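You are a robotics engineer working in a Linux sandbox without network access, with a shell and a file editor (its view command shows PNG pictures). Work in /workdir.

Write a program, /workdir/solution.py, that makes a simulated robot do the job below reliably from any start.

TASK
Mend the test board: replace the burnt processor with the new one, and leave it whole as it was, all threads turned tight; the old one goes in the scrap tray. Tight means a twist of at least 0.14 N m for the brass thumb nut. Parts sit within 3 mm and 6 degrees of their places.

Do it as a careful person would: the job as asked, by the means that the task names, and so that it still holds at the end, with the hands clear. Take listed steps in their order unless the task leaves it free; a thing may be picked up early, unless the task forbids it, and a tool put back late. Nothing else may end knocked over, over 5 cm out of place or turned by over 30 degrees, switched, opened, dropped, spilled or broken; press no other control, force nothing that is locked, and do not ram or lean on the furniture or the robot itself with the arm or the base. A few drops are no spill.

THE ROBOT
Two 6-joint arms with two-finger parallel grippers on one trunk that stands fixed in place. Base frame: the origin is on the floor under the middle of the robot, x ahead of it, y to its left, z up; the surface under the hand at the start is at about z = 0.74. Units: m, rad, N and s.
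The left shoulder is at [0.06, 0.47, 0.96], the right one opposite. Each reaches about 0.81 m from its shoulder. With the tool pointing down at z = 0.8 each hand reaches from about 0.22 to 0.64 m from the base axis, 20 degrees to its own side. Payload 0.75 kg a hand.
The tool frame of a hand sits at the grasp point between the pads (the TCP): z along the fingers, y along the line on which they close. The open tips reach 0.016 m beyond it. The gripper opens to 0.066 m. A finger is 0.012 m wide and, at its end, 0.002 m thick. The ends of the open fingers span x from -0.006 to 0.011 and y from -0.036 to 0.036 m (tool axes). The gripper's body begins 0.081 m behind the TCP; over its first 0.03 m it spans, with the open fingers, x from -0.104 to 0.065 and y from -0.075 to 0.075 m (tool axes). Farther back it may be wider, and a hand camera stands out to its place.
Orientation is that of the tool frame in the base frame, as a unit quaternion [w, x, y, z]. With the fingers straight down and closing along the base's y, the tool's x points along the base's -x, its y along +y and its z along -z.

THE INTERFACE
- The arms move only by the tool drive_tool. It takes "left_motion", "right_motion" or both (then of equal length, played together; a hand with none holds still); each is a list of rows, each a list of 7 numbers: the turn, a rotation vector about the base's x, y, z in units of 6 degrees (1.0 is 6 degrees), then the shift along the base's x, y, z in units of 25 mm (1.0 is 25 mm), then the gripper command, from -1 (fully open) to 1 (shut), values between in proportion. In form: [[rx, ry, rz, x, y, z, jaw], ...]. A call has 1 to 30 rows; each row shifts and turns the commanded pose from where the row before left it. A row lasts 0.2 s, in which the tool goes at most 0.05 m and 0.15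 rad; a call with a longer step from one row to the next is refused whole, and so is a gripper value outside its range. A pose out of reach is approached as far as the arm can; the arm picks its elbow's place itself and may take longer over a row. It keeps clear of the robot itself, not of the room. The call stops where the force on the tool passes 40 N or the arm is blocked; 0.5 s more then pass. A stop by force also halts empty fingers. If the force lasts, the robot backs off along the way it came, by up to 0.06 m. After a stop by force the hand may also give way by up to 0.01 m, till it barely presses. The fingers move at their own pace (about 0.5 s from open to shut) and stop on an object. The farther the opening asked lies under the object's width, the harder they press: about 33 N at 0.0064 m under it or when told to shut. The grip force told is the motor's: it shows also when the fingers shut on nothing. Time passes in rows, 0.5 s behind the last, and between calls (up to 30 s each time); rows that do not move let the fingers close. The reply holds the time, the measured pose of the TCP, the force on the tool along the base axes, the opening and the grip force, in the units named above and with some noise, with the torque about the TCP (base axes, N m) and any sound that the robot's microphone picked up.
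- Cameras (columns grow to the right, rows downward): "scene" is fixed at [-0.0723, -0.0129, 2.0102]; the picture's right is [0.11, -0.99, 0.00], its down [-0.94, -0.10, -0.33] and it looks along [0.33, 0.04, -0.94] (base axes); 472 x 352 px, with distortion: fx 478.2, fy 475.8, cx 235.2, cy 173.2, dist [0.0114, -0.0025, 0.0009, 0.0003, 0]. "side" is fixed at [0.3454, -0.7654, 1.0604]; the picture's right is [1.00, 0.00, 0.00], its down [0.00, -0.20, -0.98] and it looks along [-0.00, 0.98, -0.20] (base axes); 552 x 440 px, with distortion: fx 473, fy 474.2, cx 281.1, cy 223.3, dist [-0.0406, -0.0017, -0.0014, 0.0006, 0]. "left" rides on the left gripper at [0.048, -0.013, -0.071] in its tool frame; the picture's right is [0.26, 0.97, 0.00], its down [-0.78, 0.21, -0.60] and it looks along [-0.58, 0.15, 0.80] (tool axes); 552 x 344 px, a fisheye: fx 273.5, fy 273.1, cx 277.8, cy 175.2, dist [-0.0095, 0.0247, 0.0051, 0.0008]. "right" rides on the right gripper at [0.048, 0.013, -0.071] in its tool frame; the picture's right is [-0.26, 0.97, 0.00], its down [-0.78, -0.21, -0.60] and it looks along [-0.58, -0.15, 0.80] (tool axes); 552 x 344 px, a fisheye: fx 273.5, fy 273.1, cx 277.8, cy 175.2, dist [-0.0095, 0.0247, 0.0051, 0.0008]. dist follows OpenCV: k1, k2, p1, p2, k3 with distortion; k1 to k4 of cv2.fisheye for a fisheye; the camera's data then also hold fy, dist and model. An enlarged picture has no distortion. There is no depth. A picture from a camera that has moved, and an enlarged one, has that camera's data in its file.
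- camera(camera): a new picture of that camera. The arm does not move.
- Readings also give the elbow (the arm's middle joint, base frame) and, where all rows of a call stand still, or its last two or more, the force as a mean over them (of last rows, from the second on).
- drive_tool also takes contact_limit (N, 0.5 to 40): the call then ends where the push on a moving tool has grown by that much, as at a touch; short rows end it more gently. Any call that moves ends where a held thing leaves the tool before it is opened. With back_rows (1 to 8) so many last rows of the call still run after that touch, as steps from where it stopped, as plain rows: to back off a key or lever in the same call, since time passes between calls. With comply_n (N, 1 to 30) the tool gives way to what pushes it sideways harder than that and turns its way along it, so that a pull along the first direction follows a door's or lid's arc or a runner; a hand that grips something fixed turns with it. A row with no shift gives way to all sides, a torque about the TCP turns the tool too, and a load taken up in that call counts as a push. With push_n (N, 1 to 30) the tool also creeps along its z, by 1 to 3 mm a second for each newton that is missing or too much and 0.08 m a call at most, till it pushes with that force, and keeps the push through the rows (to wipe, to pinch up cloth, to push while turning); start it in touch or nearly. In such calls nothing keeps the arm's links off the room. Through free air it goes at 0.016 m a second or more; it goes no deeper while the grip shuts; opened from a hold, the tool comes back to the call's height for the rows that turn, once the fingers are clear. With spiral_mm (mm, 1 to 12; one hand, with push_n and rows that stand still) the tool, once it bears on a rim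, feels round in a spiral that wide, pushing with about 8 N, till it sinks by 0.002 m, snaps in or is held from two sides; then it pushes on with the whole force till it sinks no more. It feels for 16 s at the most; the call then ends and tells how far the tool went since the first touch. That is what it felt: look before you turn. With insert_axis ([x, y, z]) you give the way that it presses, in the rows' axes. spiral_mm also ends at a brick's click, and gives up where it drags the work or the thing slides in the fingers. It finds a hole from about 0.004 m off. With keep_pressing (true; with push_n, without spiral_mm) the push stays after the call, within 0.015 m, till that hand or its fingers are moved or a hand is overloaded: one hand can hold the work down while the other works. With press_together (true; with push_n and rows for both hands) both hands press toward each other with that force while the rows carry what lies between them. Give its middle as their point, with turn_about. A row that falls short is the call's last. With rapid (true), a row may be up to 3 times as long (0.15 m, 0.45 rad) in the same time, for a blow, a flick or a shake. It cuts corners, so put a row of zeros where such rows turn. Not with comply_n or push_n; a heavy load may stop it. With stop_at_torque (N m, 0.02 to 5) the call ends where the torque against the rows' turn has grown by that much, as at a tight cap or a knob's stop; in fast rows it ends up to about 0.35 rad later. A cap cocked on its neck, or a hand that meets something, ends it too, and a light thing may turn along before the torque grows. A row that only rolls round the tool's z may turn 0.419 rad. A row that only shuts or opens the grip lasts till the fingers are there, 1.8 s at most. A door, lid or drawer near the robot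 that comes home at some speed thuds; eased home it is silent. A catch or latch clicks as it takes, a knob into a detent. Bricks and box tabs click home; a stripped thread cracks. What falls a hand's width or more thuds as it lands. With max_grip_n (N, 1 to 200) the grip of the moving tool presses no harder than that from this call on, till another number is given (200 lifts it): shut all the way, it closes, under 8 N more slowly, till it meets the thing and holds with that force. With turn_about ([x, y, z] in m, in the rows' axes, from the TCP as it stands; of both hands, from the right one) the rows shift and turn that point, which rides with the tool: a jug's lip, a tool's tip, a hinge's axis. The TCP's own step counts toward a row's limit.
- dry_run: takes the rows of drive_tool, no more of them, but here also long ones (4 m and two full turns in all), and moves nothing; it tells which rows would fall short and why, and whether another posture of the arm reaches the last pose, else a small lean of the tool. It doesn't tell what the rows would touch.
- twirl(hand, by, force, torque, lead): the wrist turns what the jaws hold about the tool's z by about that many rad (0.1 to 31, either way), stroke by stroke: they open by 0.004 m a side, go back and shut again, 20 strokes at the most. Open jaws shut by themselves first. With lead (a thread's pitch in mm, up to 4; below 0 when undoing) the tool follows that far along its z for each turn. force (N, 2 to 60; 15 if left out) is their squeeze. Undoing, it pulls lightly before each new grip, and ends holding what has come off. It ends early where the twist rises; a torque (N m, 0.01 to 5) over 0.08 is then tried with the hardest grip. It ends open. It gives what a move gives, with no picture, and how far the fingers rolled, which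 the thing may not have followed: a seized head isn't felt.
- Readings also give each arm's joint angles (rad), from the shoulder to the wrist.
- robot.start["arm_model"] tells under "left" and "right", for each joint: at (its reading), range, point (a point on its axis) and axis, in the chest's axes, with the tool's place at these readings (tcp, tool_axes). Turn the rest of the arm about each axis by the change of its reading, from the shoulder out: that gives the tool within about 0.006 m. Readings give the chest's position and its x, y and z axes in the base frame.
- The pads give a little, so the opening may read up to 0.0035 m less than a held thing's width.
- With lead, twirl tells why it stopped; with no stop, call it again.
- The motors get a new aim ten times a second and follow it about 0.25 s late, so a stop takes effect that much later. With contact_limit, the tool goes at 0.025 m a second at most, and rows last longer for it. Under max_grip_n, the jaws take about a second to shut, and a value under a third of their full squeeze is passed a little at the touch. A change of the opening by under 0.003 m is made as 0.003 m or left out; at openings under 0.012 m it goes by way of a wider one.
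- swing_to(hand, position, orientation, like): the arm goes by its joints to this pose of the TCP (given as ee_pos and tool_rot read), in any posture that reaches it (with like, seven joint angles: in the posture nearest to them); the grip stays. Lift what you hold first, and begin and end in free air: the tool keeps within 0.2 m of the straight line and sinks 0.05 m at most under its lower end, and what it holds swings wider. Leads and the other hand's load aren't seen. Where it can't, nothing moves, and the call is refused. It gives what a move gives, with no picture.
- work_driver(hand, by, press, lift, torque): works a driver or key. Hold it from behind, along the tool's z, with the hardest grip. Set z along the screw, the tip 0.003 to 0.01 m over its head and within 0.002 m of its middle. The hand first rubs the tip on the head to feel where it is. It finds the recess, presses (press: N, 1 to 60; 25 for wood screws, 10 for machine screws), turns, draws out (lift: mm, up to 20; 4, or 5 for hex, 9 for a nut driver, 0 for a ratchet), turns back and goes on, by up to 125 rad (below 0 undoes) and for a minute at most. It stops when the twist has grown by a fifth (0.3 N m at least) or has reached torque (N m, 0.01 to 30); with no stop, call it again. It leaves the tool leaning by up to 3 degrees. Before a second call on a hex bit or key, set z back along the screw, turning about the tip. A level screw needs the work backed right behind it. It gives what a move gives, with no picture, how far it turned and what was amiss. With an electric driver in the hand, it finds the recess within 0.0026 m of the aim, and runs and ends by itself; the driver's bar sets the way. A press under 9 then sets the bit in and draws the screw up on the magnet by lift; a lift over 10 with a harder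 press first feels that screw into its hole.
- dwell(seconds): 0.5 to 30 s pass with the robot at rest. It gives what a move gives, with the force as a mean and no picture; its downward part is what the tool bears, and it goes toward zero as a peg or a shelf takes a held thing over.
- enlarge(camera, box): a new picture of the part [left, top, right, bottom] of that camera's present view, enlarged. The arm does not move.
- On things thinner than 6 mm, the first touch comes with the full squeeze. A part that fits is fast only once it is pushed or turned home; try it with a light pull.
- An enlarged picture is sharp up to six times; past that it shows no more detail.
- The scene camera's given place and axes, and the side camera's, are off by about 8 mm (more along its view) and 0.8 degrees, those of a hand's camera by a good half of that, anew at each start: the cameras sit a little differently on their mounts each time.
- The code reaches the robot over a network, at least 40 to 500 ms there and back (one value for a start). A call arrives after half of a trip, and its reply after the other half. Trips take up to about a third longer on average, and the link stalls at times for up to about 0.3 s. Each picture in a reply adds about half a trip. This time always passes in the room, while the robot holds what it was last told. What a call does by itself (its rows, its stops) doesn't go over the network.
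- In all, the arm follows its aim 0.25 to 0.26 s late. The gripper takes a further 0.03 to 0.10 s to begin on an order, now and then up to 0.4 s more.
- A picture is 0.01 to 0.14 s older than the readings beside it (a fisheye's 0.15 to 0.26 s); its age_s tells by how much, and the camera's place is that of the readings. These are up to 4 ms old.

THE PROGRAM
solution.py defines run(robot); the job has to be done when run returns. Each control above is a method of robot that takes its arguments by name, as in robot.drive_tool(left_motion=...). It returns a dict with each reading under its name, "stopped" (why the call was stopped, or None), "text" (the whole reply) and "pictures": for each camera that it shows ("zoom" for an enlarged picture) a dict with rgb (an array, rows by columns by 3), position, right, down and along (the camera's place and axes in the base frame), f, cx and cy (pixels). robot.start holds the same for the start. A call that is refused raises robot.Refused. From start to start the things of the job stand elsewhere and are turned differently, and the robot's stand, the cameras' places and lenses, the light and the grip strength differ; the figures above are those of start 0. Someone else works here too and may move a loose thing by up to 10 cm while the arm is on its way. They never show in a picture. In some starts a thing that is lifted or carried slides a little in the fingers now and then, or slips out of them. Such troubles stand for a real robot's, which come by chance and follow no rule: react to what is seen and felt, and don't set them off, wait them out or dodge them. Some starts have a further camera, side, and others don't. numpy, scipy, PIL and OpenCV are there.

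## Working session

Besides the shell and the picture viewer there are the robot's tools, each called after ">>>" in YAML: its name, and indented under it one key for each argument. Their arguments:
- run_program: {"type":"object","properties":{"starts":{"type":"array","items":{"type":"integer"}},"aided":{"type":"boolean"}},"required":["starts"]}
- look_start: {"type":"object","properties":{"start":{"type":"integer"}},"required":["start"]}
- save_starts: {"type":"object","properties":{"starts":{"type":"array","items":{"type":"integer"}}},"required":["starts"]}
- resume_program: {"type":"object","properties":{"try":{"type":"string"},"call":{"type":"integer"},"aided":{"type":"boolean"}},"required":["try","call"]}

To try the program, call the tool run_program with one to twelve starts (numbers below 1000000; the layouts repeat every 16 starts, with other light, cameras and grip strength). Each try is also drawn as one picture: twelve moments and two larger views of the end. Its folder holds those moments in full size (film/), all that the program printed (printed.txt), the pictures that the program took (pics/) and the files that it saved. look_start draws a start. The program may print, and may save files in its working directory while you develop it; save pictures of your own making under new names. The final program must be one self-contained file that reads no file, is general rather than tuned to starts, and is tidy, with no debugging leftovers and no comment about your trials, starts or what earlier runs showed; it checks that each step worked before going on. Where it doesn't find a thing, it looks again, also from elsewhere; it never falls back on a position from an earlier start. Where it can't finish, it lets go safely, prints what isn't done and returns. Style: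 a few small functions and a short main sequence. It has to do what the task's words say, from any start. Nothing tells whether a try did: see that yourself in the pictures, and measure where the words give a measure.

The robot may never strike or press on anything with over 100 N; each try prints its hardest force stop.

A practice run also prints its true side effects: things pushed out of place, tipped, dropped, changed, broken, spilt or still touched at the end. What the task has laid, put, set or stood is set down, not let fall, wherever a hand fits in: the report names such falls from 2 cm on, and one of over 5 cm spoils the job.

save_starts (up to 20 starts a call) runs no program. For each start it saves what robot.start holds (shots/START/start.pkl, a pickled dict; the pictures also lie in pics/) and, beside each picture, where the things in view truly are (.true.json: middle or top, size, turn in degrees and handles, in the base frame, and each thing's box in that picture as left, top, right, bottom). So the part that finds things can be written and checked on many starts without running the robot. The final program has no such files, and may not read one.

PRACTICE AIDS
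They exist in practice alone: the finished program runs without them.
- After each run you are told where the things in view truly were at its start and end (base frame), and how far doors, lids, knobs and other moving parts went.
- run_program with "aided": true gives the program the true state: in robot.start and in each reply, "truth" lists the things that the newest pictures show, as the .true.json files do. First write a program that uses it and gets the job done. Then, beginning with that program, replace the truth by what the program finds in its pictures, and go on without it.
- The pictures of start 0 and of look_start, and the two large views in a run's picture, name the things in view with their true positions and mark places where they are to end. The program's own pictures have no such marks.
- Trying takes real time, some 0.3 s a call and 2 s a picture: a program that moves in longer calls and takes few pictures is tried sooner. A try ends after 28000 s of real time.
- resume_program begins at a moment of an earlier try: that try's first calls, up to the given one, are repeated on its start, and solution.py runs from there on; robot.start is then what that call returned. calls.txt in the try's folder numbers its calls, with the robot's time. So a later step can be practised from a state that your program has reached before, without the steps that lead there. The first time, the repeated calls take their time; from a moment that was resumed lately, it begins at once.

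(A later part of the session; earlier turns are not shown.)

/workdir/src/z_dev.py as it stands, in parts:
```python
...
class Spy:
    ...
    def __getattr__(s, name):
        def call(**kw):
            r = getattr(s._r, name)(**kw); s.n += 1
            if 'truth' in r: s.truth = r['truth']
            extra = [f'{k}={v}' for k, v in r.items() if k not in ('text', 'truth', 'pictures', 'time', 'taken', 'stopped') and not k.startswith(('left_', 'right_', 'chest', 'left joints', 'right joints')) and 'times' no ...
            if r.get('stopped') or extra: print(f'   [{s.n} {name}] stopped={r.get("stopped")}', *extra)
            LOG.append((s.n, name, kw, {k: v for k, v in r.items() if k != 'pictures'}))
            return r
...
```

```bash
cd /workdir; sed -i "s/and 'times' not in k\]/and 'times' not in k and not k.startswith(('stops so', 'stopped in'))]/" src/z_dev.py; grep -v "stopped=None" runs/009_start0/printed.txt | head -24 | cut -c1-190; python3 - <<'EOF'
import pickle,numpy as np
np.set_printoptions(precision=2,suppress=True,linewidth=200)
L=pickle.load(open('/workdir/runs/009_start0/log.pkl','rb'))
for n,name,kw,r in L[:16]:
    if name=='drive_tool':
        m=np.array(kw['left_motion']); print(n,len(m),'sum',m.sum(0)[:6],'first',m[0],r['left_joint angles'],r['time'])
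EOF
```

```text
   3 t40 back: at [ 1.71 57.94 73.36] lean [-0.81  1.68] yaw 163.6 F [-8.1, 7.1, 0.4] w 31.2 g 0.1 off [ 1.71 -2.06  9.36]
  13 t56 turned: at [ 0.25 59.18 65.42] lean [-0.99 -0.4 ] yaw 124.3 F [5.8, -5.0, -0.2] w 20.1 g 33.0 off [ 0.25 -0.82  1.42]
([0.412, 0.172, 0.789], -130.0, 0) [0.06, 0.2, 0.0]
  14 t58 pulled: at [ 0.17 60.26 65.85] lean [-1.18 -0.23] yaw 124.5 F [-6.0, 5.2, -13.8] w 20.1 g 32.9 off [-0.08  1.08  0.42]
  18 t64 back: at [-1.77 47.8  75.72] lean [0.55 0.36] yaw 164.0 F [3.3, -6.4, -0.3] w 31.9 g 0.1 off [ -1.77 -12.2   11.72]
  22 t75 turned: at [ 4.3  51.29 75.51] lean [ 0.26 -0.45] yaw 123.5 F [9.9, -8.1, 0.4] w 0.0 g 25.1 off [ 4.3  -8.71 11.51]
([0.412, 0.172, 0.789], -162.0, 0) [0.15, 0.24, 0.05]
  23 t76 pulled: at [ 2.99 52.96 76.4 ] lean [-0.26 -0.16] yaw 123.4 F [1.3, -1.5, -6.6] w 0.0 g 24.8 off [-1.31  1.66  0.88]
  27 t82 back: at [ 1.32 53.88 65.91] lean [-0.33  1.24] yaw 164.1 F [9.5, -7.5, -4.0] w 31.9 g 0.4 off [ 1.32 -6.12  1.91]
   [30 drive_tool] stopped=stopped in row 9 (left hand): the held thing left the tool; the commanded pose is now the measured one stopped in row 9 (left hand)=the held thing left the tool; t
  31 t93 turned: at [ 0.35 44.34 68.24] lean [-0.94 -0.3 ] yaw 111.6 F [5.2, -5.6, 0.2] w 0.0 g 25.8 off [  0.35 -15.66   4.24]
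([0.412, 0.172, 0.789], 68.0, 0) [0.2, 0.26, 0.03]
  32 t95 pulled: at [-0.27 45.95 69.59] lean [-1.48  0.01] yaw 111.1 F [0.1, 0.8, -6.3] w 0.0 g 25.5 off [-0.62  1.61  1.35]
  36 t101 back: at [ 3.14 54.66 58.59] lean [-1.41  1.99] yaw 164.6 F [8.7, -3.4, -3.5] w 31.5 g 0.1 off [ 3.14 -5.34 -5.41]
  40 t112 turned: at [ 4.08 53.4  58.44] lean [-2.42  1.39] yaw 123.5 F [12.5, -5.2, -0.2] w 18.2 g 32.8 off [ 4.08 -6.6  -5.56]
([0.412, 0.172, 0.79], 98.0, 0) [-0.05, 0.54, -0.02]
  41 t113 pulled: at [ 4.3  54.79 58.62] lean [-2.51  1.48] yaw 123.6 F [4.1, -0.2, -8.9] w 18.2 g 32.6 off [0.22 1.38 0.17]
  45 t119 back: at [11.46 55.71 56.88] lean [-1.17  2.47] yaw 165.8 F [9.2, -0.9, -3.4] w 31.5 g 0.0 off [11.46 -4.29 -7.12]
   [47 drive_tool] stopped=stopped in row 4 (left hand): the held thing left the tool; the commanded pose is now the measured one stopped in row 4 (left hand)=the held thing left the tool; t
  48 t122 turned: at [18.25 58.28 58.43] lean [0.03 2.48] yaw -170.1 F [6.9, -5.5, -0.5] w 0.0 g 25.5 off [18.25 -1.72 -5.57]
([0.412, 0.172, 0.789], 138.0, 0) [0.16, 0.24, 0.06]
  49 t124 pulled: at [17.84 59.76 60.43] lean [-0.34  2.65] yaw -170.5 F [-0.1, 0.8, -4.9] w 0.0 g 25.7 off [-0.42  1.48  1.99]
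  53 t127 back: at [17.3  57.7  58.05] lean [-0.13  2.26] yaw 163.1 F [-5.3, 3.5, 1.7] w 31.9 g 0.1 off [17.3  -2.3  -5.95]
  57 t138 turned: at [21.9  65.43 51.39] lean [-1.5   2.46] yaw 124.6 F [6.7, -3.3, -1.5] w 0.0 g 25.2 off [ 21.9    5.43 -12.61]
1 1 sum [0. 0. 0. 0. 0. 0.] first [0.   0.   0.   0.   0.   0.   0.03] [0.693, 0.606, 0.0, 1.559, -0.002, 1.021, 0.634] 34.5
2 25 sum [ -0.81   0.66 -32.78  -0.01  -0.     0.  ] first [-0.03  0.03 -1.31  0.   -0.   -0.    0.03] [0.695, 0.616, 0.0, 1.506, -0.007, 1.093, -2.787] 40.1
4 1 sum [-0.29 -0.15  0.   -0.06  0.07 -0.38] first [-0.29 -0.15  0.   -0.06  0.07 -0.38  0.03] [0.695, 0.616, 0.0, 1.55, 0.002, 1.021, -2.803] 41.6
5 1 sum [-0.06 -0.01  0.11  0.04  0.02  0.06] first [-0.06 -0.01  0.11  0.04  0.02  0.06  0.03] [0.691, 0.616, 0.0, 1.552, 0.007, 1.016, -2.803] 42.5
6 1 sum [ 0.03  0.03  0.03 -0.03  0.05  0.07] first [ 0.03  0.03  0.03 -0.03  0.05  0.07  0.03] [0.688, 0.616, 0.0, 1.552, 0.01, 1.019, -2.803] 43.4
7 1 sum [-0.05 -0.11 -0.03  0.04 -0.08  0.07] first [-0.05 -0.11 -0.03  0.04 -0.08  0.07  0.03] [0.688, 0.616, 0.0, 1.557, 0.01, 1.014, -2.803] 44.3
8 1 sum [-0.03 -0.08 -0.01  0.11 -0.1   0.2 ] first [-0.03 -0.08 -0.01  0.11 -0.1   0.2   0.03] [0.688, 0.614, 0.0, 1.555, 0.005, 1.018, -2.798] 45.1
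9 1 sum [-0.06 -0.02 -0.04  0.   -0.08  0.08] first [-0.06 -0.02 -0.04  0.   -0.08  0.08  0.03] [0.693, 0.611, 0.0, 1.552, 0.005, 1.021, -2.798] 46.0
10 1 sum [0. 0. 0. 0. 0. 0.] first [0. 0. 0. 0. 0. 0. 1.] [0.689, 0.611, 0.0, 1.552, 0.005, 1.025, -2.798] 47.1
11 30 sum [ 1.   -0.52 40.12  0.    0.01 -0.  ] first [ 0.03 -0.02  1.38  0.   -0.   -0.    1.  ] [0.682, 0.637, 0.0, 1.497, 0.031, 1.105, 1.372] 53.8
12 10 sum [ 0.33 -0.17 13.36 -0.   -0.    0.  ] first [ 0.03 -0.02  1.34 -0.   -0.    0.    1.  ] [0.681, 0.614, 0.0, 1.539, 0.03, 1.04, 2.779] 56.4
14 1 sum [-0.04 -0.05 -0.    0.1  -0.09  0.29] first [-0.04 -0.05 -0.    0.1  -0.09  0.29  1.  ] [0.682, 0.614, 0.0, 1.538, 0.03, 1.045, 2.782] 57.9
15 1 sum [ 0.    0.   -0.04 -0.1   0.03 -0.15] first [ 0.    0.   -0.04 -0.1   0.03 -0.15  1.  ] [0.682, 0.613, 0.0, 1.541, 0.028, 1.038, 2.784] 58.8
16 1 sum [0. 0. 0. 0. 0. 0.] first [0.   0.   0.   0.   0.   0.   0.03] [0.686, 0.613, 0.0, 1.538, 0.028, 1.038, 2.784] 59.9
```

```bash
cd /workdir && ls . src exp tools runs && cat src/a_base.py src/c_arm.py
```

```text
.:
__pycache__
exp
lib0.py
pics
runs
shots
solution.py
src
start0
tools

exp:
e1.py
e2.py

runs:
002_start1
003_start0
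004_start0
005_start0
006_start0
006_start1
006_start6
007_start12
007_start13
007_start2
007_start26
007_start31
007_start6
007_start7
007_start9
008_start0
009_start0

src:
a_base.py
b_view.py
c_arm.py
z_dev.py

tools:
ba.py
build.sh
cam.py
devlib.py
gauge.py
kin.py
loc.py
mont.py
poses.py
"""Replace the burnt processor of the test board.

All places are given in the board's frame: the origin lies under the middle of the socket,
x runs from the memory slots to the ports, y along the clamp bar, and z is the base's height.
The hand cameras track the print on the circuit board, which tells where the hands truly are.
"""
import cv2
import numpy as np
from numpy.linalg import inv, norm
from scipy.ndimage import map_coordinates
from scipy.optimize import least_squares
from scipy.spatial.transform import Rotation

MM = 0.001
DEG = np.pi / 180
TABLE = 0.740
PCB = 0.754
PCB_SIDE = 0.170
TIP = 0.016
OPEN = 0.066


class Trouble(Exception):
    """A step that did not work."""


# ---------------------------------------------------------------- geometry

def frame(place=(0, 0, 0), turn=(0, 0, 0)):
    pose = np.eye(4)
    pose[:3, :3] = cv2.Rodrigues(np.array(turn, float))[0]
    pose[:3, 3] = place
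    return pose


def frame_of_axes(place, axes):
    return frame(place, Rotation.from_matrix(np.transpose(axes)).as_rotvec())


def upright(x, y, z, yaw=0.0):
    return frame((x, y, z), (0, 0, yaw))


def downward(x, y, z, yaw=0.0):
    """The tool with its fingers straight down; at yaw 0 they close along y."""
    return upright(x, y, z, yaw) @ np.diag([-1.0, 1, -1, 1])


def nudged(pose, shift=(0, 0, 0), turn=(0, 0, 0)):
    """The pose shifted, and turned about its own origin, along the fixed axes."""
    moved = frame(turn=turn) @ pose
    moved[:3, 3] = pose[:3, 3] + shift
    return moved


def raised(pose, height):
    return nudged(pose, (0, 0, height))


def gap(goal, pose):
    """The turn and the shift that lead from pose to goal."""
    turn = Rotation.from_matrix(goal[:3, :3] @ pose[:3, :3].T).as_rotvec()
    return np.r_[turn, goal[:3, 3] - pose[:3, 3]]


def carry(pose, points):
    return np.asarray(points) @ pose[:3, :3].T + pose[:3, 3]


def yaw_of(pose):
    return np.arctan2(-pose[0, 1], pose[1, 1])


def wrapped(angle, period=2 * np.pi):
    return (angle + period / 2) % period - period / 2


def cuboid(length, width, low, high):
    return np.array([[x * length / 2, y * width / 2, z]
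                     for z in (high, low) for x, y in ((1, 1), (-1, 1), (-1, -1), (1, -1))])


def cylinder(radius, low, high):
    angles = np.arange(24) * 15 * DEG
    return np.array([[radius * np.cos(a), radius * np.sin(a), z] for z in (high, low) for a in angles])


def finger(width, side):
    """The corners of the last 2 cm of a finger in the tool frame."""
    corners = np.array([[x, y, 16] for x in (-1, 9) for y in (0, 1.6)]
                       + [[x, y, -4] for x in (-8, 12.9) for y in (1.9, 10.6)]) * MM
    return (corners + (0, width / 2, 0)) * (1, side, 1)


# ---------------------------------------------------------------- the arms

JOINTS = [0, 1, 3, 4, 5, 6]
SLACK = np.array([1.6, 10.5, 6.5, 2.0, 4.0, 2.2]) * 1e-3
STRAIGHT_ELBOW = 0.196


class Arm:
    """One arm: its joints' readings, their errors, and moves that allow for friction."""

    def __init__(self, robot, side, bench):
        self.robot, self.side, self.bench = robot, side, bench
        model, chest = robot.start["arm_model"][side], np.array(robot.start["chest position"])
        self.zero = np.array(model["at"])[JOINTS]
        self.points = np.array(model["point"])[JOINTS] + chest
        self.axes = np.array([a / norm(a) for a in np.array(model["axis"])[JOINTS]])
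        self.limits = np.array(model["range"])[JOINTS] + (0.012, -0.012)
        self.limits[2, 0] = STRAIGHT_ELBOW + 0.2
        self.home = frame_of_axes(model["tcp"] + chest, model["tool_axes"])
        self.told_mount = inv(self.home) @ View(robot.start["pictures"][side]).pose
        self.mount = self.told_mount
        self.error = np.zeros(9)
        self.doubt = np.diag(np.r_[np.array([1.2, 1.2, 1.5, 2.5, 2.5, 4]) * DEG, 0.02, 0.02, 0.004] ** 2)
        self.lag = np.zeros(6)
        self.opening = OPEN
        self.read(robot.start)
        self.last_seen = self.joints
        self.lens = None

    def read(self, reply):
        self.reply = reply
        self.width = reply[self.side + "_grip_width"]
        self.joints = np.array(reply[self.side + "_joint angles"])[JOINTS]
        pose, jacobian = self.chain(self.joints)
        miss = reply[self.side + "_ee_pos"] - pose[:3, 3]
        self.joints += jacobian[3:].T @ np.linalg.solve(jacobian[3:] @ jacobian[3:].T + 0.02 * np.eye(3), miss)

    def chain(self, joints):
        """The tool's pose in the base frame, and how it turns and shifts with each joint."""
        pose, axes, points = np.eye(4), [], []
        for axis, point, angle in zip(self.axes, self.points, joints - self.zero):
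            axes.append(pose[:3, :3] @ axis)
            points.append(carry(pose, point))
            link = frame(turn=axis * angle)
            link[:3, 3] = point - link[:3, :3] @ point
            pose = pose @ link
        pose = pose @ self.home
        return pose, np.c_[axes, np.cross(axes, pose[:3, 3] - points)].T

    def pose(self, joints=None, error=None):
        """Where the tool truly is, in the board's frame."""
        joints = self.joints if joints is None else joints
        error = self.error if error is None else error
        return nudged(self.bench.base @ self.chain(joints + error[:6])[0], error[6:])

    def descend_on(self, goal, joints):
        """Joint angles that bring the chain to a pose in the base frame, and the miss that is left."""
        for _ in range(25):
            pose, jacobian = self.chain(joints)
            miss = gap(goal, pose)
            if norm(miss) < 2e-6:
                break
            step = np.linalg.solve(jacobian.T @ jacobian + 1e-5 * np.eye(6), jacobian.T @ miss)
            joints = joints + step / max(1, abs(step[:5]).max() / 0.4)
            joints[2] = max(joints[2], STRAIGHT_ELBOW + 0.05)
        return joints, norm(miss)

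    def exact(self, goal):
        """The readings at which the tool truly has this pose, or None if it is out of reach."""
        goal = inv(self.bench.base) @ nudged(goal, -self.error[6:])
        offset = goal[:2, 3] - self.points[0, :2]
        heading = np.arctan2(offset[1], offset[0]) * self.axes[0, 2]
        joints, miss = self.descend_on(goal, np.array([heading, 0.5, 1.4, 0, 1.3, 0]))
        joints -= self.error[:6]
        joints[5] = wrapped(joints[5])
        inside = (joints > self.limits[:, 0]).all() and (joints < self.limits[:, 1]).all()
        return joints if inside and miss < 1e-4 else None

    def outward(self, pose):
        away = pose[:3, 3] - carry(self.bench.base, self.points[0])
        return away * (1, 1, 0) / norm(away[:2])

    def reaching(self, goal, most=45 * DEG):
        """The goal, leaning as little as it takes to reach it, and that lean."""
        axis = np.cross(self.outward(goal), (0, 0, 1))
        if self.exact(goal) is not None:
            return goal, 0.0
        if self.exact(nudged(goal, turn=axis * most)) is None:
            return None, np.inf
        least = 0.0
        for _ in range(8):
            lean = (least + most) / 2
            least, most = (lean, most) if self.exact(nudged(goal, turn=axis * lean)) is None else (least, lean)
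        return nudged(goal, turn=axis * most), most

    def solve(self, goal):
        goal, _ = self.reaching(goal)
        if goal is None:
            raise Trouble(f"the {self.side} arm does not reach its goal")
        return self.exact(goal)

    def play(self, path, **options):
        """Drive through joint waypoints; each joint is aimed past its point by its friction's slack."""
        aim, at, lag = self.chain(self.joints + self.lag)[0], self.joints, self.lag
        jaw = float(np.clip(1 - 2 * self.opening / OPEN, -1, 1))
        rows = []
        for joints in path:
            moving = abs(joints - at) > 0.0004
            lag, at = np.where(moving, np.sign(joints - at) * SLACK, lag), np.where(moving, joints, at)
            step = gap(self.chain(joints + lag)[0], aim)
            rows.append([*(step[:3] / (6 * DEG)).tolist(), *(step[3:] / 0.025).tolist(), jaw])
            aim = self.chain(joints + lag)[0]
        for first in range(0, len(rows), 30):
            self.read(self.robot.drive_tool(**{self.side + "_motion": rows[first:first + 30]}, **options))
            if self.reply["stopped"]:
                self.lag = np.zeros(6)
                return False
        self.lag = np.clip(path[-1] + lag - self.joints, -SLACK, SLACK)
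        return True

    def move(self, goal, stride=0.02, **options):
        """Go to a pose along a straight line."""
        start, end = self.pose(), self.solve(goal)
        shift = goal[:3, 3] - start[:3, 3]
        count = int(max(norm(shift) / stride, abs(end - self.joints).max() / min(5 * stride, 0.1)) + 1)
        path = []
        for share in np.arange(1, count) / count:
            between = self.pose(self.joints + share * (end - self.joints))
            between[:3, 3] = start[:3, 3] + share * shift
            path.append(self.solve(between))
        return self.play(path + [end], **options)

    def grip(self, opening, **options):
        self.opening = opening
        return self.play([self.joints], **options)

    def trim(self, goal, across=0.35 * MM, up=0.8 * MM):
        """Take up what friction has left of a move."""
        for _ in range(6):
            end = self.solve(goal)
            miss = gap(self.pose(end), self.pose())
            if norm(miss[3:5]) < across and abs(miss[5]) < up and norm(miss[:3]) < 0.7 * DEG:
                return True
            jacobian = self.chain(self.joints)[1] * np.c_[[0.05, 0.05, 0.1, 1, 1, 0.5]]
            if abs(miss[5]) < up and norm(miss[:3]) < 0.7 * DEG and norm(miss[3:5]) < 2 * MM:
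                light = [0, 3, 4, 5]
                change = np.linalg.lstsq(jacobian[:, light], jacobian @ (end - self.joints), rcond=None)[0]
                end = self.joints.copy()
                end[light] += change
            self.play([end])
        return False

    def snap(self, box=None):
        """A picture from the hand, whole or enlarged, placed by the arm's present error."""
        if box is None:
            view = self.lens = View(self.robot.camera(camera=self.side)["pictures"][self.side])
        else:
            view = View(self.robot.enlarge(camera=self.side, box=box)["pictures"]["zoom"])
        joints = self.descend_on(view.pose @ inv(self.told_mount), self.joints)[0]
        self.lag = np.clip(self.lag + self.joints - joints, -SLACK, SLACK)
        self.joints = joints
        view.pose = self.pose() @ self.mount
        return view

    def zoom(self, points):
        self.lens.pose = self.pose() @ self.mount
        return self.snap(self.lens.box_round(points))

    def locate(self):
        """Correct the arm's error by the board's print; tells whether the print was seen."""
        view = self.snap()
        travel = np.minimum(abs(self.joints - self.last_seen), 1.0)
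        self.doubt += np.diag(np.r_[0.0006 + 0.006 * travel.max() + 0.01 * travel, [0.2 * MM] * 3] ** 2)
        self.last_seen = self.joints
        weight, start = np.linalg.cholesky(inv(self.doubt)).T, self.error
        fit = None
        for reach in (90 if self.doubt[6, 6] > 2e-4 else 30, 8, 3):
            pairs = match_print(view, self.bench.known, reach)
            if pairs is None:
                break
            fit = least_squares(lambda error: np.r_[
                softened((view.project(pairs[0], self.pose(error=error) @ self.mount) - pairs[1]).ravel(), 0.5) / 0.6,
                weight @ (error - start)], self.error, x_scale=0.01)
            self.error = fit.x
            view.pose = self.pose() @ self.mount
        if pairs is None:
            self.error = start
            return False
        self.doubt = inv(fit.jac.T @ fit.jac)
        return True

    def find_fingers(self):
        """Learn how the camera sits on the hand from the fingertips' outline at two openings."""
        shots = []
        for opening in (0.02, 0.055):
            self.grip(opening)
            view = self.snap([150, 40, 400, 240])
            shots += [(view, finger(self.width, side)) for side in (-1, 1)]
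        scores = [-blurred(view.rgb.max(-1), 1.0) for view, _ in shots]

        def mount(x):
            return frame(x[:3], x[3:]) @ self.told_mount

        def shapes(x):
            return [view.project(corners, mount(x)) for view, corners in shots]

        spread = np.r_[[5 * MM] * 3, [0.15 * DEG] * 3]
        x, match = fit_outlines(scores, shapes, spread, (45, 30, 20, 12, 6, 3, 2))
        self.mount = mount(x)
        return match
```

```bash
cd /workdir && cat src/b_view.py src/z_dev.py exp/e1.py exp/e2.py tools/build.sh tools/devlib.py tools/mont.py
```

```text
# ---------------------------------------------------------------- pictures

class View:
    """A picture with its lens and its camera's pose."""

    def __init__(self, picture):
        self.rgb = picture["rgb"].astype(np.float32)
        self.focus = np.array([picture["f"], picture.get("fy", picture["f"])])
        self.centre = np.array([picture["cx"], picture["cy"]])
        self.model = picture.get("model")
        self.dist = picture.get("dist")
        self.pose = frame_of_axes(picture["position"], [picture[a] for a in ("right", "down", "along")])

    def project(self, points, pose=None):
        pose = self.pose if pose is None else pose
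        local = (np.asarray(points) - pose[:3, 3]) @ pose[:3, :3]
        k = self.dist
        if self.model == "fisheye":
            radius = norm(local[..., :2], axis=-1, keepdims=True) + 1e-12
            angle = np.arctan2(radius, local[..., 2:])
            flat = local[..., :2] / radius * angle * np.polyval([k[3], k[2], k[1], k[0], 1], angle ** 2)
        else:
            flat = local[..., :2] / np.maximum(local[..., 2:], 1e-4)
            if self.model:
                flat = flat * np.polyval([k[1], k[0], 1], (flat ** 2).sum(-1, keepdims=True))
        return flat * self.focus + self.centre

    def box_round(self, points):
        pixels = self.project(points)
        size = self.rgb.shape[1::-1]
        low = np.clip(pixels.min(0), 0, np.subtract(size, 40))
        return [int(v) for v in (*low, *np.clip(pixels.max(0), low + 40, size))]

    def flatten(self, grid, image=None):
        """The picture as it would lie on a grid of places; black where it shows nothing."""
        pixels = np.clip(self.project(grid), -9, 9999).astype(np.float32)
        return cv2.remap(self.rgb if image is None else image, pixels, None, cv2.INTER_CUBIC)


def grid(pose, half, step):
    """Square-spaced places on the xy plane of a pose; rows run along x."""
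    along = np.arange(-round(half / step), round(half / step) + 1) * step
    return carry(pose, np.stack(np.broadcast_arrays(along[:, None], along[None, :], 0.0), -1))


def blurred(image, sigma):
    return cv2.GaussianBlur(image.astype(np.float32), (0, 0), sigma)


def redness(rgb):
    return rgb[..., 0] - (rgb[..., 1] + rgb[..., 2]) / 2


def is_red(rgb):
    red, green, blue = np.moveaxis(rgb + 4, -1, 0)
    return (red > 1.25 * green) & (red > 1.15 * blue) & (green < 1.35 * blue)


def blobs(mask, places, bridge=1):
    """The smallest rectangles round the patches of a mask: (pose, length, width, fill)."""
    step = norm(places[1, 0] - places[0, 0])
    mask = cv2.morphologyEx(mask.astype(np.uint8), cv2.MORPH_CLOSE, np.ones((bridge, bridge)))
    found = []
    for contour in cv2.findContours(mask, cv2.RETR_EXTERNAL, cv2.CHAIN_APPROX_SIMPLE)[0]:
        corners = places[contour[:, 0, 1], contour[:, 0, 0]]
        (x, y), sides, angle = cv2.minAreaRect(corners[:, :2].astype(np.float32))
        if min(sides) > 2 * step:
            yaw = wrapped((angle + 90 * (sides[1] > sides[0])) * DEG, np.pi)
            fill = cv2.contourArea(contour) * step ** 2 / np.prod(sides)
            found.append((upright(x, y, corners[0, 2], yaw), max(sides) + step, min(sides) + step, fill))
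    return found


def trace(score, corners, reach):
    """Points on the hull of corners, with the nearby places where the score falls most steeply."""
    hull = cv2.convexHull(corners.astype(np.float32), returnPoints=False)[:, 0]
    first, second = hull, np.roll(hull, -1)
    lengths = norm(corners[second] - corners[first], axis=1)
    spots = np.linspace(0, lengths.sum(), 200, endpoint=False) + 0.5
    edge = np.minimum(np.searchsorted(np.cumsum(lengths), spots), len(hull) - 1)
    share = (1 - (np.cumsum(lengths)[edge] - spots) / lengths[edge])[:, None]
    mix = np.eye(len(corners))[first[edge]] * (1 - share) + np.eye(len(corners))[second[edge]] * share
    normals = (corners[second] - corners[first])[edge, ::-1] * (1, -1) / lengths[edge, None]
    steps = np.arange(-reach - 1, reach + 1.1, 0.5)
    probes = (mix @ corners)[:, None] + steps[None, :, None] * normals[:, None]
    profile = map_coordinates(score, [probes[..., 1], probes[..., 0]], order=1, cval=np.nan)
    fall = np.nan_to_num(profile[:, :-2] - profile[:, 2:])
    best = (fall * (1 - 0.5 * (steps[1:-1] / (reach + 1)) ** 2))[:, 1:-1].argmax(1) + 1
    before, peak, after = (fall[np.arange(len(best)), best + d] for d in (-1, 0, 1))
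    offset = steps[best + 1] + np.clip((after - before) / (4 * (2 * peak - before - after) + 1e-6), -0.5, 0.5)
    seen = np.isfinite(profile[:, len(steps) // 2])
    sharp = seen & (peak > max(1.0, 0.2 * np.percentile(peak[seen], 70) if seen.any() else 0))
    return mix[sharp], normals[sharp], ((mix @ corners) * normals).sum(1)[sharp] + offset[sharp], seen.sum()


def fit_outlines(scores, shapes, spread, reaches):
    """Fit convex outlines to the edges of score pictures.

    shapes(x) gives the corners in each picture; spread is how far x may lie from zero.
    Returns x and the share of the visible outline that lies on an edge.
    """
    x = np.zeros(len(spread))

    def misses(x):
        return np.concatenate([((mix @ corners) * normals).sum(1) - found
                               for corners, (mix, normals, found, _) in zip(shapes(x * spread), traces)])

    for reach in reaches:
        traces = [trace(score, corners, reach) for score, corners in zip(scores, shapes(x * spread))]
        soft = max(reach / 4, 0.7)
        x = least_squares(lambda x: np.r_[softened(misses(x), soft), 3 * soft * x], x, max_nfev=12).x
    return x * spread, (abs(misses(x)) < 1.5).sum() / max(sum(t[3] for t in traces), 60)


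def softened(misses, scale):
    """Residuals whose squares grow only slowly beyond scale."""
    return np.sign(misses) * scale * np.sqrt(np.log1p((misses / scale) ** 2))


# ---------------------------------------------------------------- the board as a landmark

MAP_STEP = 0.4 * MM
MAP = grid(upright(0, 0, PCB), 0.12, MAP_STEP)
PATCH = 16


def print_of(flat):
    """The fine print of the circuit board in a flattened picture, and where it is seen."""
    seen = cv2.morphologyEx(is_red(blurred(flat, 2.5)).astype(np.uint8), cv2.MORPH_CLOSE, np.ones((7, 7)))
    seen = cv2.erode(seen, np.ones((5, 5)))
    light = np.log(np.maximum(flat[..., 1] + 0.3 * flat[..., 0], 0) + 10)
    return np.clip(blurred(light, 1.0) - blurred(light, 3), -0.15, 0.15) * seen, seen


def match_print(view, known, reach):
    """Places on the board, and the pixels at which the view shows them."""
    fine, seen = print_of(view.flatten(MAP))
    known = np.pad(known, reach)
    pairs = []
    for row in range(PATCH, len(fine) - PATCH, PATCH):
        for col in range(PATCH, len(fine) - PATCH, PATCH):
            patch = np.s_[row - PATCH:row + PATCH + 1, col - PATCH:col + PATCH + 1]
            if seen[patch].mean() < 0.7:
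                continue
            around = known[row - PATCH:row + PATCH + 1 + 2 * reach, col - PATCH:col + PATCH + 1 + 2 * reach]
            likeness = cv2.matchTemplate(around, fine[patch], cv2.TM_CCOEFF_NORMED)
            _, top, _, (j, i) = cv2.minMaxLoc(likeness)
            if top > 0.35 and 0 < min(i, j) and max(i, j) < 2 * reach:
                sides = np.array([likeness[i - 1:i + 2:2, j], likeness[i, j - 1:j + 2:2]])
                peak = (i, j) + (sides[:, 1] - sides[:, 0]) / (4 * top - 2 * sides.sum(1) + 1e-9)
                pairs.append([row, col, *(peak - reach + (row, col))])
    if len(pairs) < 12:
        return None
    pairs = np.array(pairs)
    agree = cv2.findHomography(pairs[:, :2], pairs[:, 2:], cv2.RANSAC, 1 + reach / 60, maxIters=8000)[1]
    if agree is None or agree.sum() < 12:
        return None
    shown, true = (MAP[0, 0] + np.c_[p, np.zeros(len(p))] * MAP_STEP
                   for p in np.hsplit(pairs[agree[:, 0] > 0], 2))
    return true, view.project(shown)


class Bench:
    """The fixed camera, tied to the board, and the map of the board's print."""

    def __init__(self, robot):
        self.robot = robot
        self.shift = np.eye(4)
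        self.overview = self.look()
        board = self.outline_board()
        self.base = inv(board)
        self.shift = self.base
        self.align()
        quarters = [self.zoom(carry(upright(x, y, PCB), cuboid(0.1, 0.1, 0, 0)))
                    for x in (-0.042, 0.042) for y in (-0.042, 0.042)]
        prints, seen = zip(*(print_of(view.flatten(MAP)) for view in quarters))
        self.known = (sum(prints) / np.maximum(sum(seen), 1)).astype(np.float32)

    def look(self):
        view = View(self.robot.camera(camera="scene")["pictures"]["scene"])
        view.pose = self.shift @ view.pose
        return view

    def zoom(self, points):
        view = View(self.robot.enlarge(camera="scene", box=self.overview.box_round(points))["pictures"]["zoom"])
        view.pose = self.shift @ view.pose
        return view

    def outline_board(self):
        places = grid(upright(0.45, 0, PCB), 0.6, 2.5 * MM)
        reds = blobs(is_red(self.overview.flatten(places)), places, bridge=7)
        squares = [(abs(length - PCB_SIDE) + abs(width - PCB_SIDE) + 0.03 * (1 - fill), pose)
                   for pose, length, width, fill in reds]
        miss, pose = min(squares, key=lambda s: s[0], default=(1, None))
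        if miss > 0.04:
            raise Trouble("the test board is not in sight")
        return upright(pose[0, 3], pose[1, 3], 0, wrapped(yaw_of(pose), np.pi / 2))

    def align(self):
        """Correct the camera's pose so that the circuit board's outline fits."""
        self.overview.pose = self.shift @ self.overview.pose
        slab = cuboid(PCB_SIDE, PCB_SIDE, -1.6 * MM, 0)
        view = self.zoom(carry(upright(0, 0, PCB), slab * 1.12))

        def lying(x):
            return frame(x[:3] + (0, 0, PCB), x[3:])

        x, match = fit_outlines([blurred(redness(view.rgb), 0.8)], lambda x: [view.project(carry(lying(x), slab))],
                                np.array([0.01, 0.01, 0.02, 0.01, 0.01, 0.05]), (10, 5, 3, 2))
        if match < 0.6:
            raise Trouble("the outline of the test board is hidden")
        correction = upright(0, 0, PCB) @ inv(lying(x))
        self.shift = correction @ self.shift
        self.overview.pose = correction @ self.overview.pose




# ======== DEV ONLY
import pickle, time
np.set_printoptions(precision=2, suppress=True, linewidth=200)
LOG = []
class Spy:
    def __init__(s, robot):
        s._r = robot; s.start = robot.start; s.Refused = robot.Refused; s.n = 0; s.truth = robot.start.get('truth')
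    def __getattr__(s, name):
        def call(**kw):
            r = getattr(s._r, name)(**kw); s.n += 1
            if 'truth' in r: s.truth = r['truth']
            extra = [f'{k}={v}' for k, v in r.items() if k not in ('text', 'truth', 'pictures', 'time', 'taken', 'stopped') and not k.startswith(('left_', 'right_', 'chest', 'left joints', 'right joints')) and 'times' not in k and not k.startswith(('stops so', 'stopped in'))]
            if r.get('stopped') or extra: print(f'   [{s.n} {name}] stopped={r.get("stopped")}', *extra)
            LOG.append((s.n, name, kw, {k: v for k, v in r.items() if k != 'pictures'}))
            return r
        return call
def true_of(robot, name):
    return [(t['centre'], t['yaw'], t['tilt']) for t in robot.truth or [] if name in t['name'] and 'centre' in t]
def tell(arm, tag, goal=None):
    p = arm.pose(); r = arm.reply; s = arm.side
    txt = f'{arm.robot.n:4d} t{r["time"]:.0f} {tag}: at {(p[:3,3]-(0,0,TABLE))/MM} lean {p[:2,2]/DEG} yaw {yaw_of(p)/DEG:.1f} F {r[s+"_force"]} w {arm.width/MM:.1f} g {r[s+"_grasp_force"]}'
    if goal is not None:
        g = gap(p, goal); txt += f' off {g[3:]/MM}'
    print(txt)
def side_look(robot, bench, p, half=0.05):
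    if 'side' not in robot.start['pictures']: return
    v = View(robot.start['pictures']['side']); v.pose = bench.base @ v.pose
    robot.enlarge(camera='side', box=v.box_round(np.array(p) + cuboid(2*half, 0, -half*.8, half*.8)))
def save_state(name, **things):
    def strip(o): return {k: v for k, v in o.__dict__.items() if k not in ('robot', 'bench')}
    pickle.dump({k: strip(v) if hasattr(v, '__dict__') else v for k, v in things.items()}, open(name + '.pkl', 'wb'))
def load_state(robot, path):
    d = pickle.load(open(path, 'rb')); bench = Bench.__new__(Bench); bench.__dict__.update(d['bench']); bench.robot = robot
    arms = {}
    for s in ('left', 'right'):
        a = Arm.__new__(Arm); a.__dict__.update(d[s]); a.robot = robot; a.bench = bench; arms[s] = a
    return bench, arms, d
import copyreg
def _mk(d):
    v = View.__new__(View); v.__dict__.update(d); return v
def save_state(name, bench, arms, **more):
    def strip(o): return {k: (None if isinstance(v, View) else v) for k, v in o.__dict__.items() if k not in ('robot', 'bench')}
    pickle.dump(dict(bench=strip(bench), overview=bench.overview.__dict__, left=strip(arms['left']), right=strip(arms['right']), **more), open(name + '.pkl', 'wb'))
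    print('saved', name, 'at call', bench.robot.n)
_load = load_state
def load_state(robot, path):
    bench, arms, d = _load(robot, path); bench.overview = _mk(d['overview']); return bench, arms, d
def run(robot):
    robot = Spy(robot)
    try: experiment(robot)
    finally: pickle.dump(LOG, open('log.pkl', 'wb'))
def setup(robot):
    class B0: base = np.eye(4)
    arms = {s: Arm(robot, s, B0) for s in ('left', 'right')}
    for s, y in (('left', .52), ('right', -.52)): arms[s].move(downward(0.3, y, 1.02), stride=0.04)
    bench = Bench(robot)
    for a in arms.values(): a.bench = bench
    return bench, arms
def experiment(robot):
    bench, arms = setup(robot); a = arms['left']
    a.move(downward(-0.06, 0.16, 0.88), stride=0.04); print(a.find_fingers())
    a.grip(OPEN)
    a.move(downward(-0.02, 0.03, 0.91)); print(a.locate(), a.error[:6]/DEG, a.error[6:]/MM)
    a.opening = 0.034
    for z in (0.85, 0.825, 0.804):
        g = downward(0, 0.06, z)
        a.move(g); tell(a, 'moved', g); print(a.locate()); tell(a, 'seen', g); print(a.trim(g)); tell(a, 'trimmed', g)
    a.locate(); tell(a, 'seen', g); a.snap([200, 70, 360, 220]); side_look(robot, bench, (0, 0.06, 0.8))
    save_state('s1', bench, arms)
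    for k in range(3):
        r = robot.twirl(hand='left', by=-6.0, lead=-1.0); a.read(r); a.locate(); tell(a, 'twirled', g); print(true_of(robot, 'nut'))
        if k == 0: print(r['text'])
        side_look(robot, bench, (0, 0.06, 0.8))
def roll(a, to, step=0.14, **kw):
    n = int(abs(to - a.joints[5]) / step) + 1
    path = [np.r_[a.joints[:5], a.joints[5] + (to - a.joints[5]) * k / n] for k in range(1, n + 1)]
    return a.play(path, **kw)
def experiment(robot):
    bench, arms, d = load_state(robot, '/workdir/runs/008_start0/s1.pkl'); a = arms['left']; a.read(robot.start)
    g = downward(0, 0.06, 0.804)
    for k in range(9):
        a.grip(0.032); roll(a, -2.8, 0.35 if k else 0.14); a.locate(); tell(a, 'back', g)
        if k==0: a.trim(downward(0,0.06,0.804,yaw_of(a.pose())))
        a.grip(0.0, max_grip_n=30)
        roll(a, 2.8); a.locate(); tell(a, 'turned', g); print(true_of(robot, 'nut')[0], a.reply['left_torque'])
        p = a.pose(); a.move(raised(p, 0.004)); tell(a, 'pulled', p)
        if a.pose()[2, 3] > p[2, 3] + 0.0028: break
        a.move(p)
    side_look(robot, bench, (0, 0.06, 0.8))
    a.move(raised(a.pose(), 0.02)); a.locate(); print(true_of(robot, 'nut')[0]); side_look(robot, bench, (0, 0.06, 0.8))
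    a.move(downward(0,0.06,0.83)); a.locate(); a.snap([200, 50, 360, 220]); tell(a,'up'); print(true_of(robot, 'nut')[0])
    save_state('s2', bench, arms)
#!/bin/bash
cd /workdir; cat src/[a-y]_*.py > solution.py
if [ -n "$1" ]; then cat src/z_dev.py "$1" >> solution.py; fi
python3 -m py_compile solution.py
import glob,pickle,json,os
_src=''.join(open(f).read() for f in sorted(glob.glob('/workdir/src/[a-y]_*.py')))
exec(compile(_src,'/tmp/_all.py','exec')); open('/tmp/_all.py','w').write(_src)
np.set_printoptions(precision=2,suppress=True,linewidth=200)
def show(ims,cols=3,out='/tmp/m.png',scale=1):
    ims=[np.clip(i,0,255).astype(np.uint8) for i in ims]; ims=[np.dstack([i]*3) if i.ndim==2 else i for i in ims]
    if scale!=1: ims=[cv2.resize(i,None,fx=scale,fy=scale,interpolation=cv2.INTER_AREA) for i in ims]
    h=max(i.shape[0] for i in ims); w=max(i.shape[1] for i in ims); rows=-(-len(ims)//cols)
    W=np.zeros((h*rows,w*min(cols,len(ims)),3),np.uint8)
    for k,i in enumerate(ims): W[k//cols*h:k//cols*h+i.shape[0],k%cols*w:k%cols*w+i.shape[1]]=i
    cv2.imwrite(out,W[...,::-1])
import sys
from PIL import Image, ImageDraw
def mont(files,out='/tmp/m.png',cols=3,scale=1.0):
    ims=[Image.open(f).convert('RGB') for f in files]
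    ims=[i.resize((int(i.width*scale),int(i.height*scale)),Image.LANCZOS) if scale!=1 else i for i in ims]
    w=max(i.width for i in ims);h=max(i.height for i in ims)
    rows=(len(ims)+cols-1)//cols
    W=Image.new('RGB',(w*min(cols,len(ims)),h*rows))
    for k,i in enumerate(ims):
        W.paste(i,(w*(k%cols),h*(k//cols)))
        ImageDraw.Draw(W).text((w*(k%cols)+2,h*(k//cols)+2),'/'.join(files[k].split('/')[-3:]).replace('/pics/',' '),fill=(0,255,0))
    W.save(out)
import os
if os.path.exists("/tmp/m.png"): os.remove("/tmp/m.png")
if __name__=='__main__':
    mont(sys.argv[3:],cols=int(sys.argv[1]),scale=float(sys.argv[2]))
```

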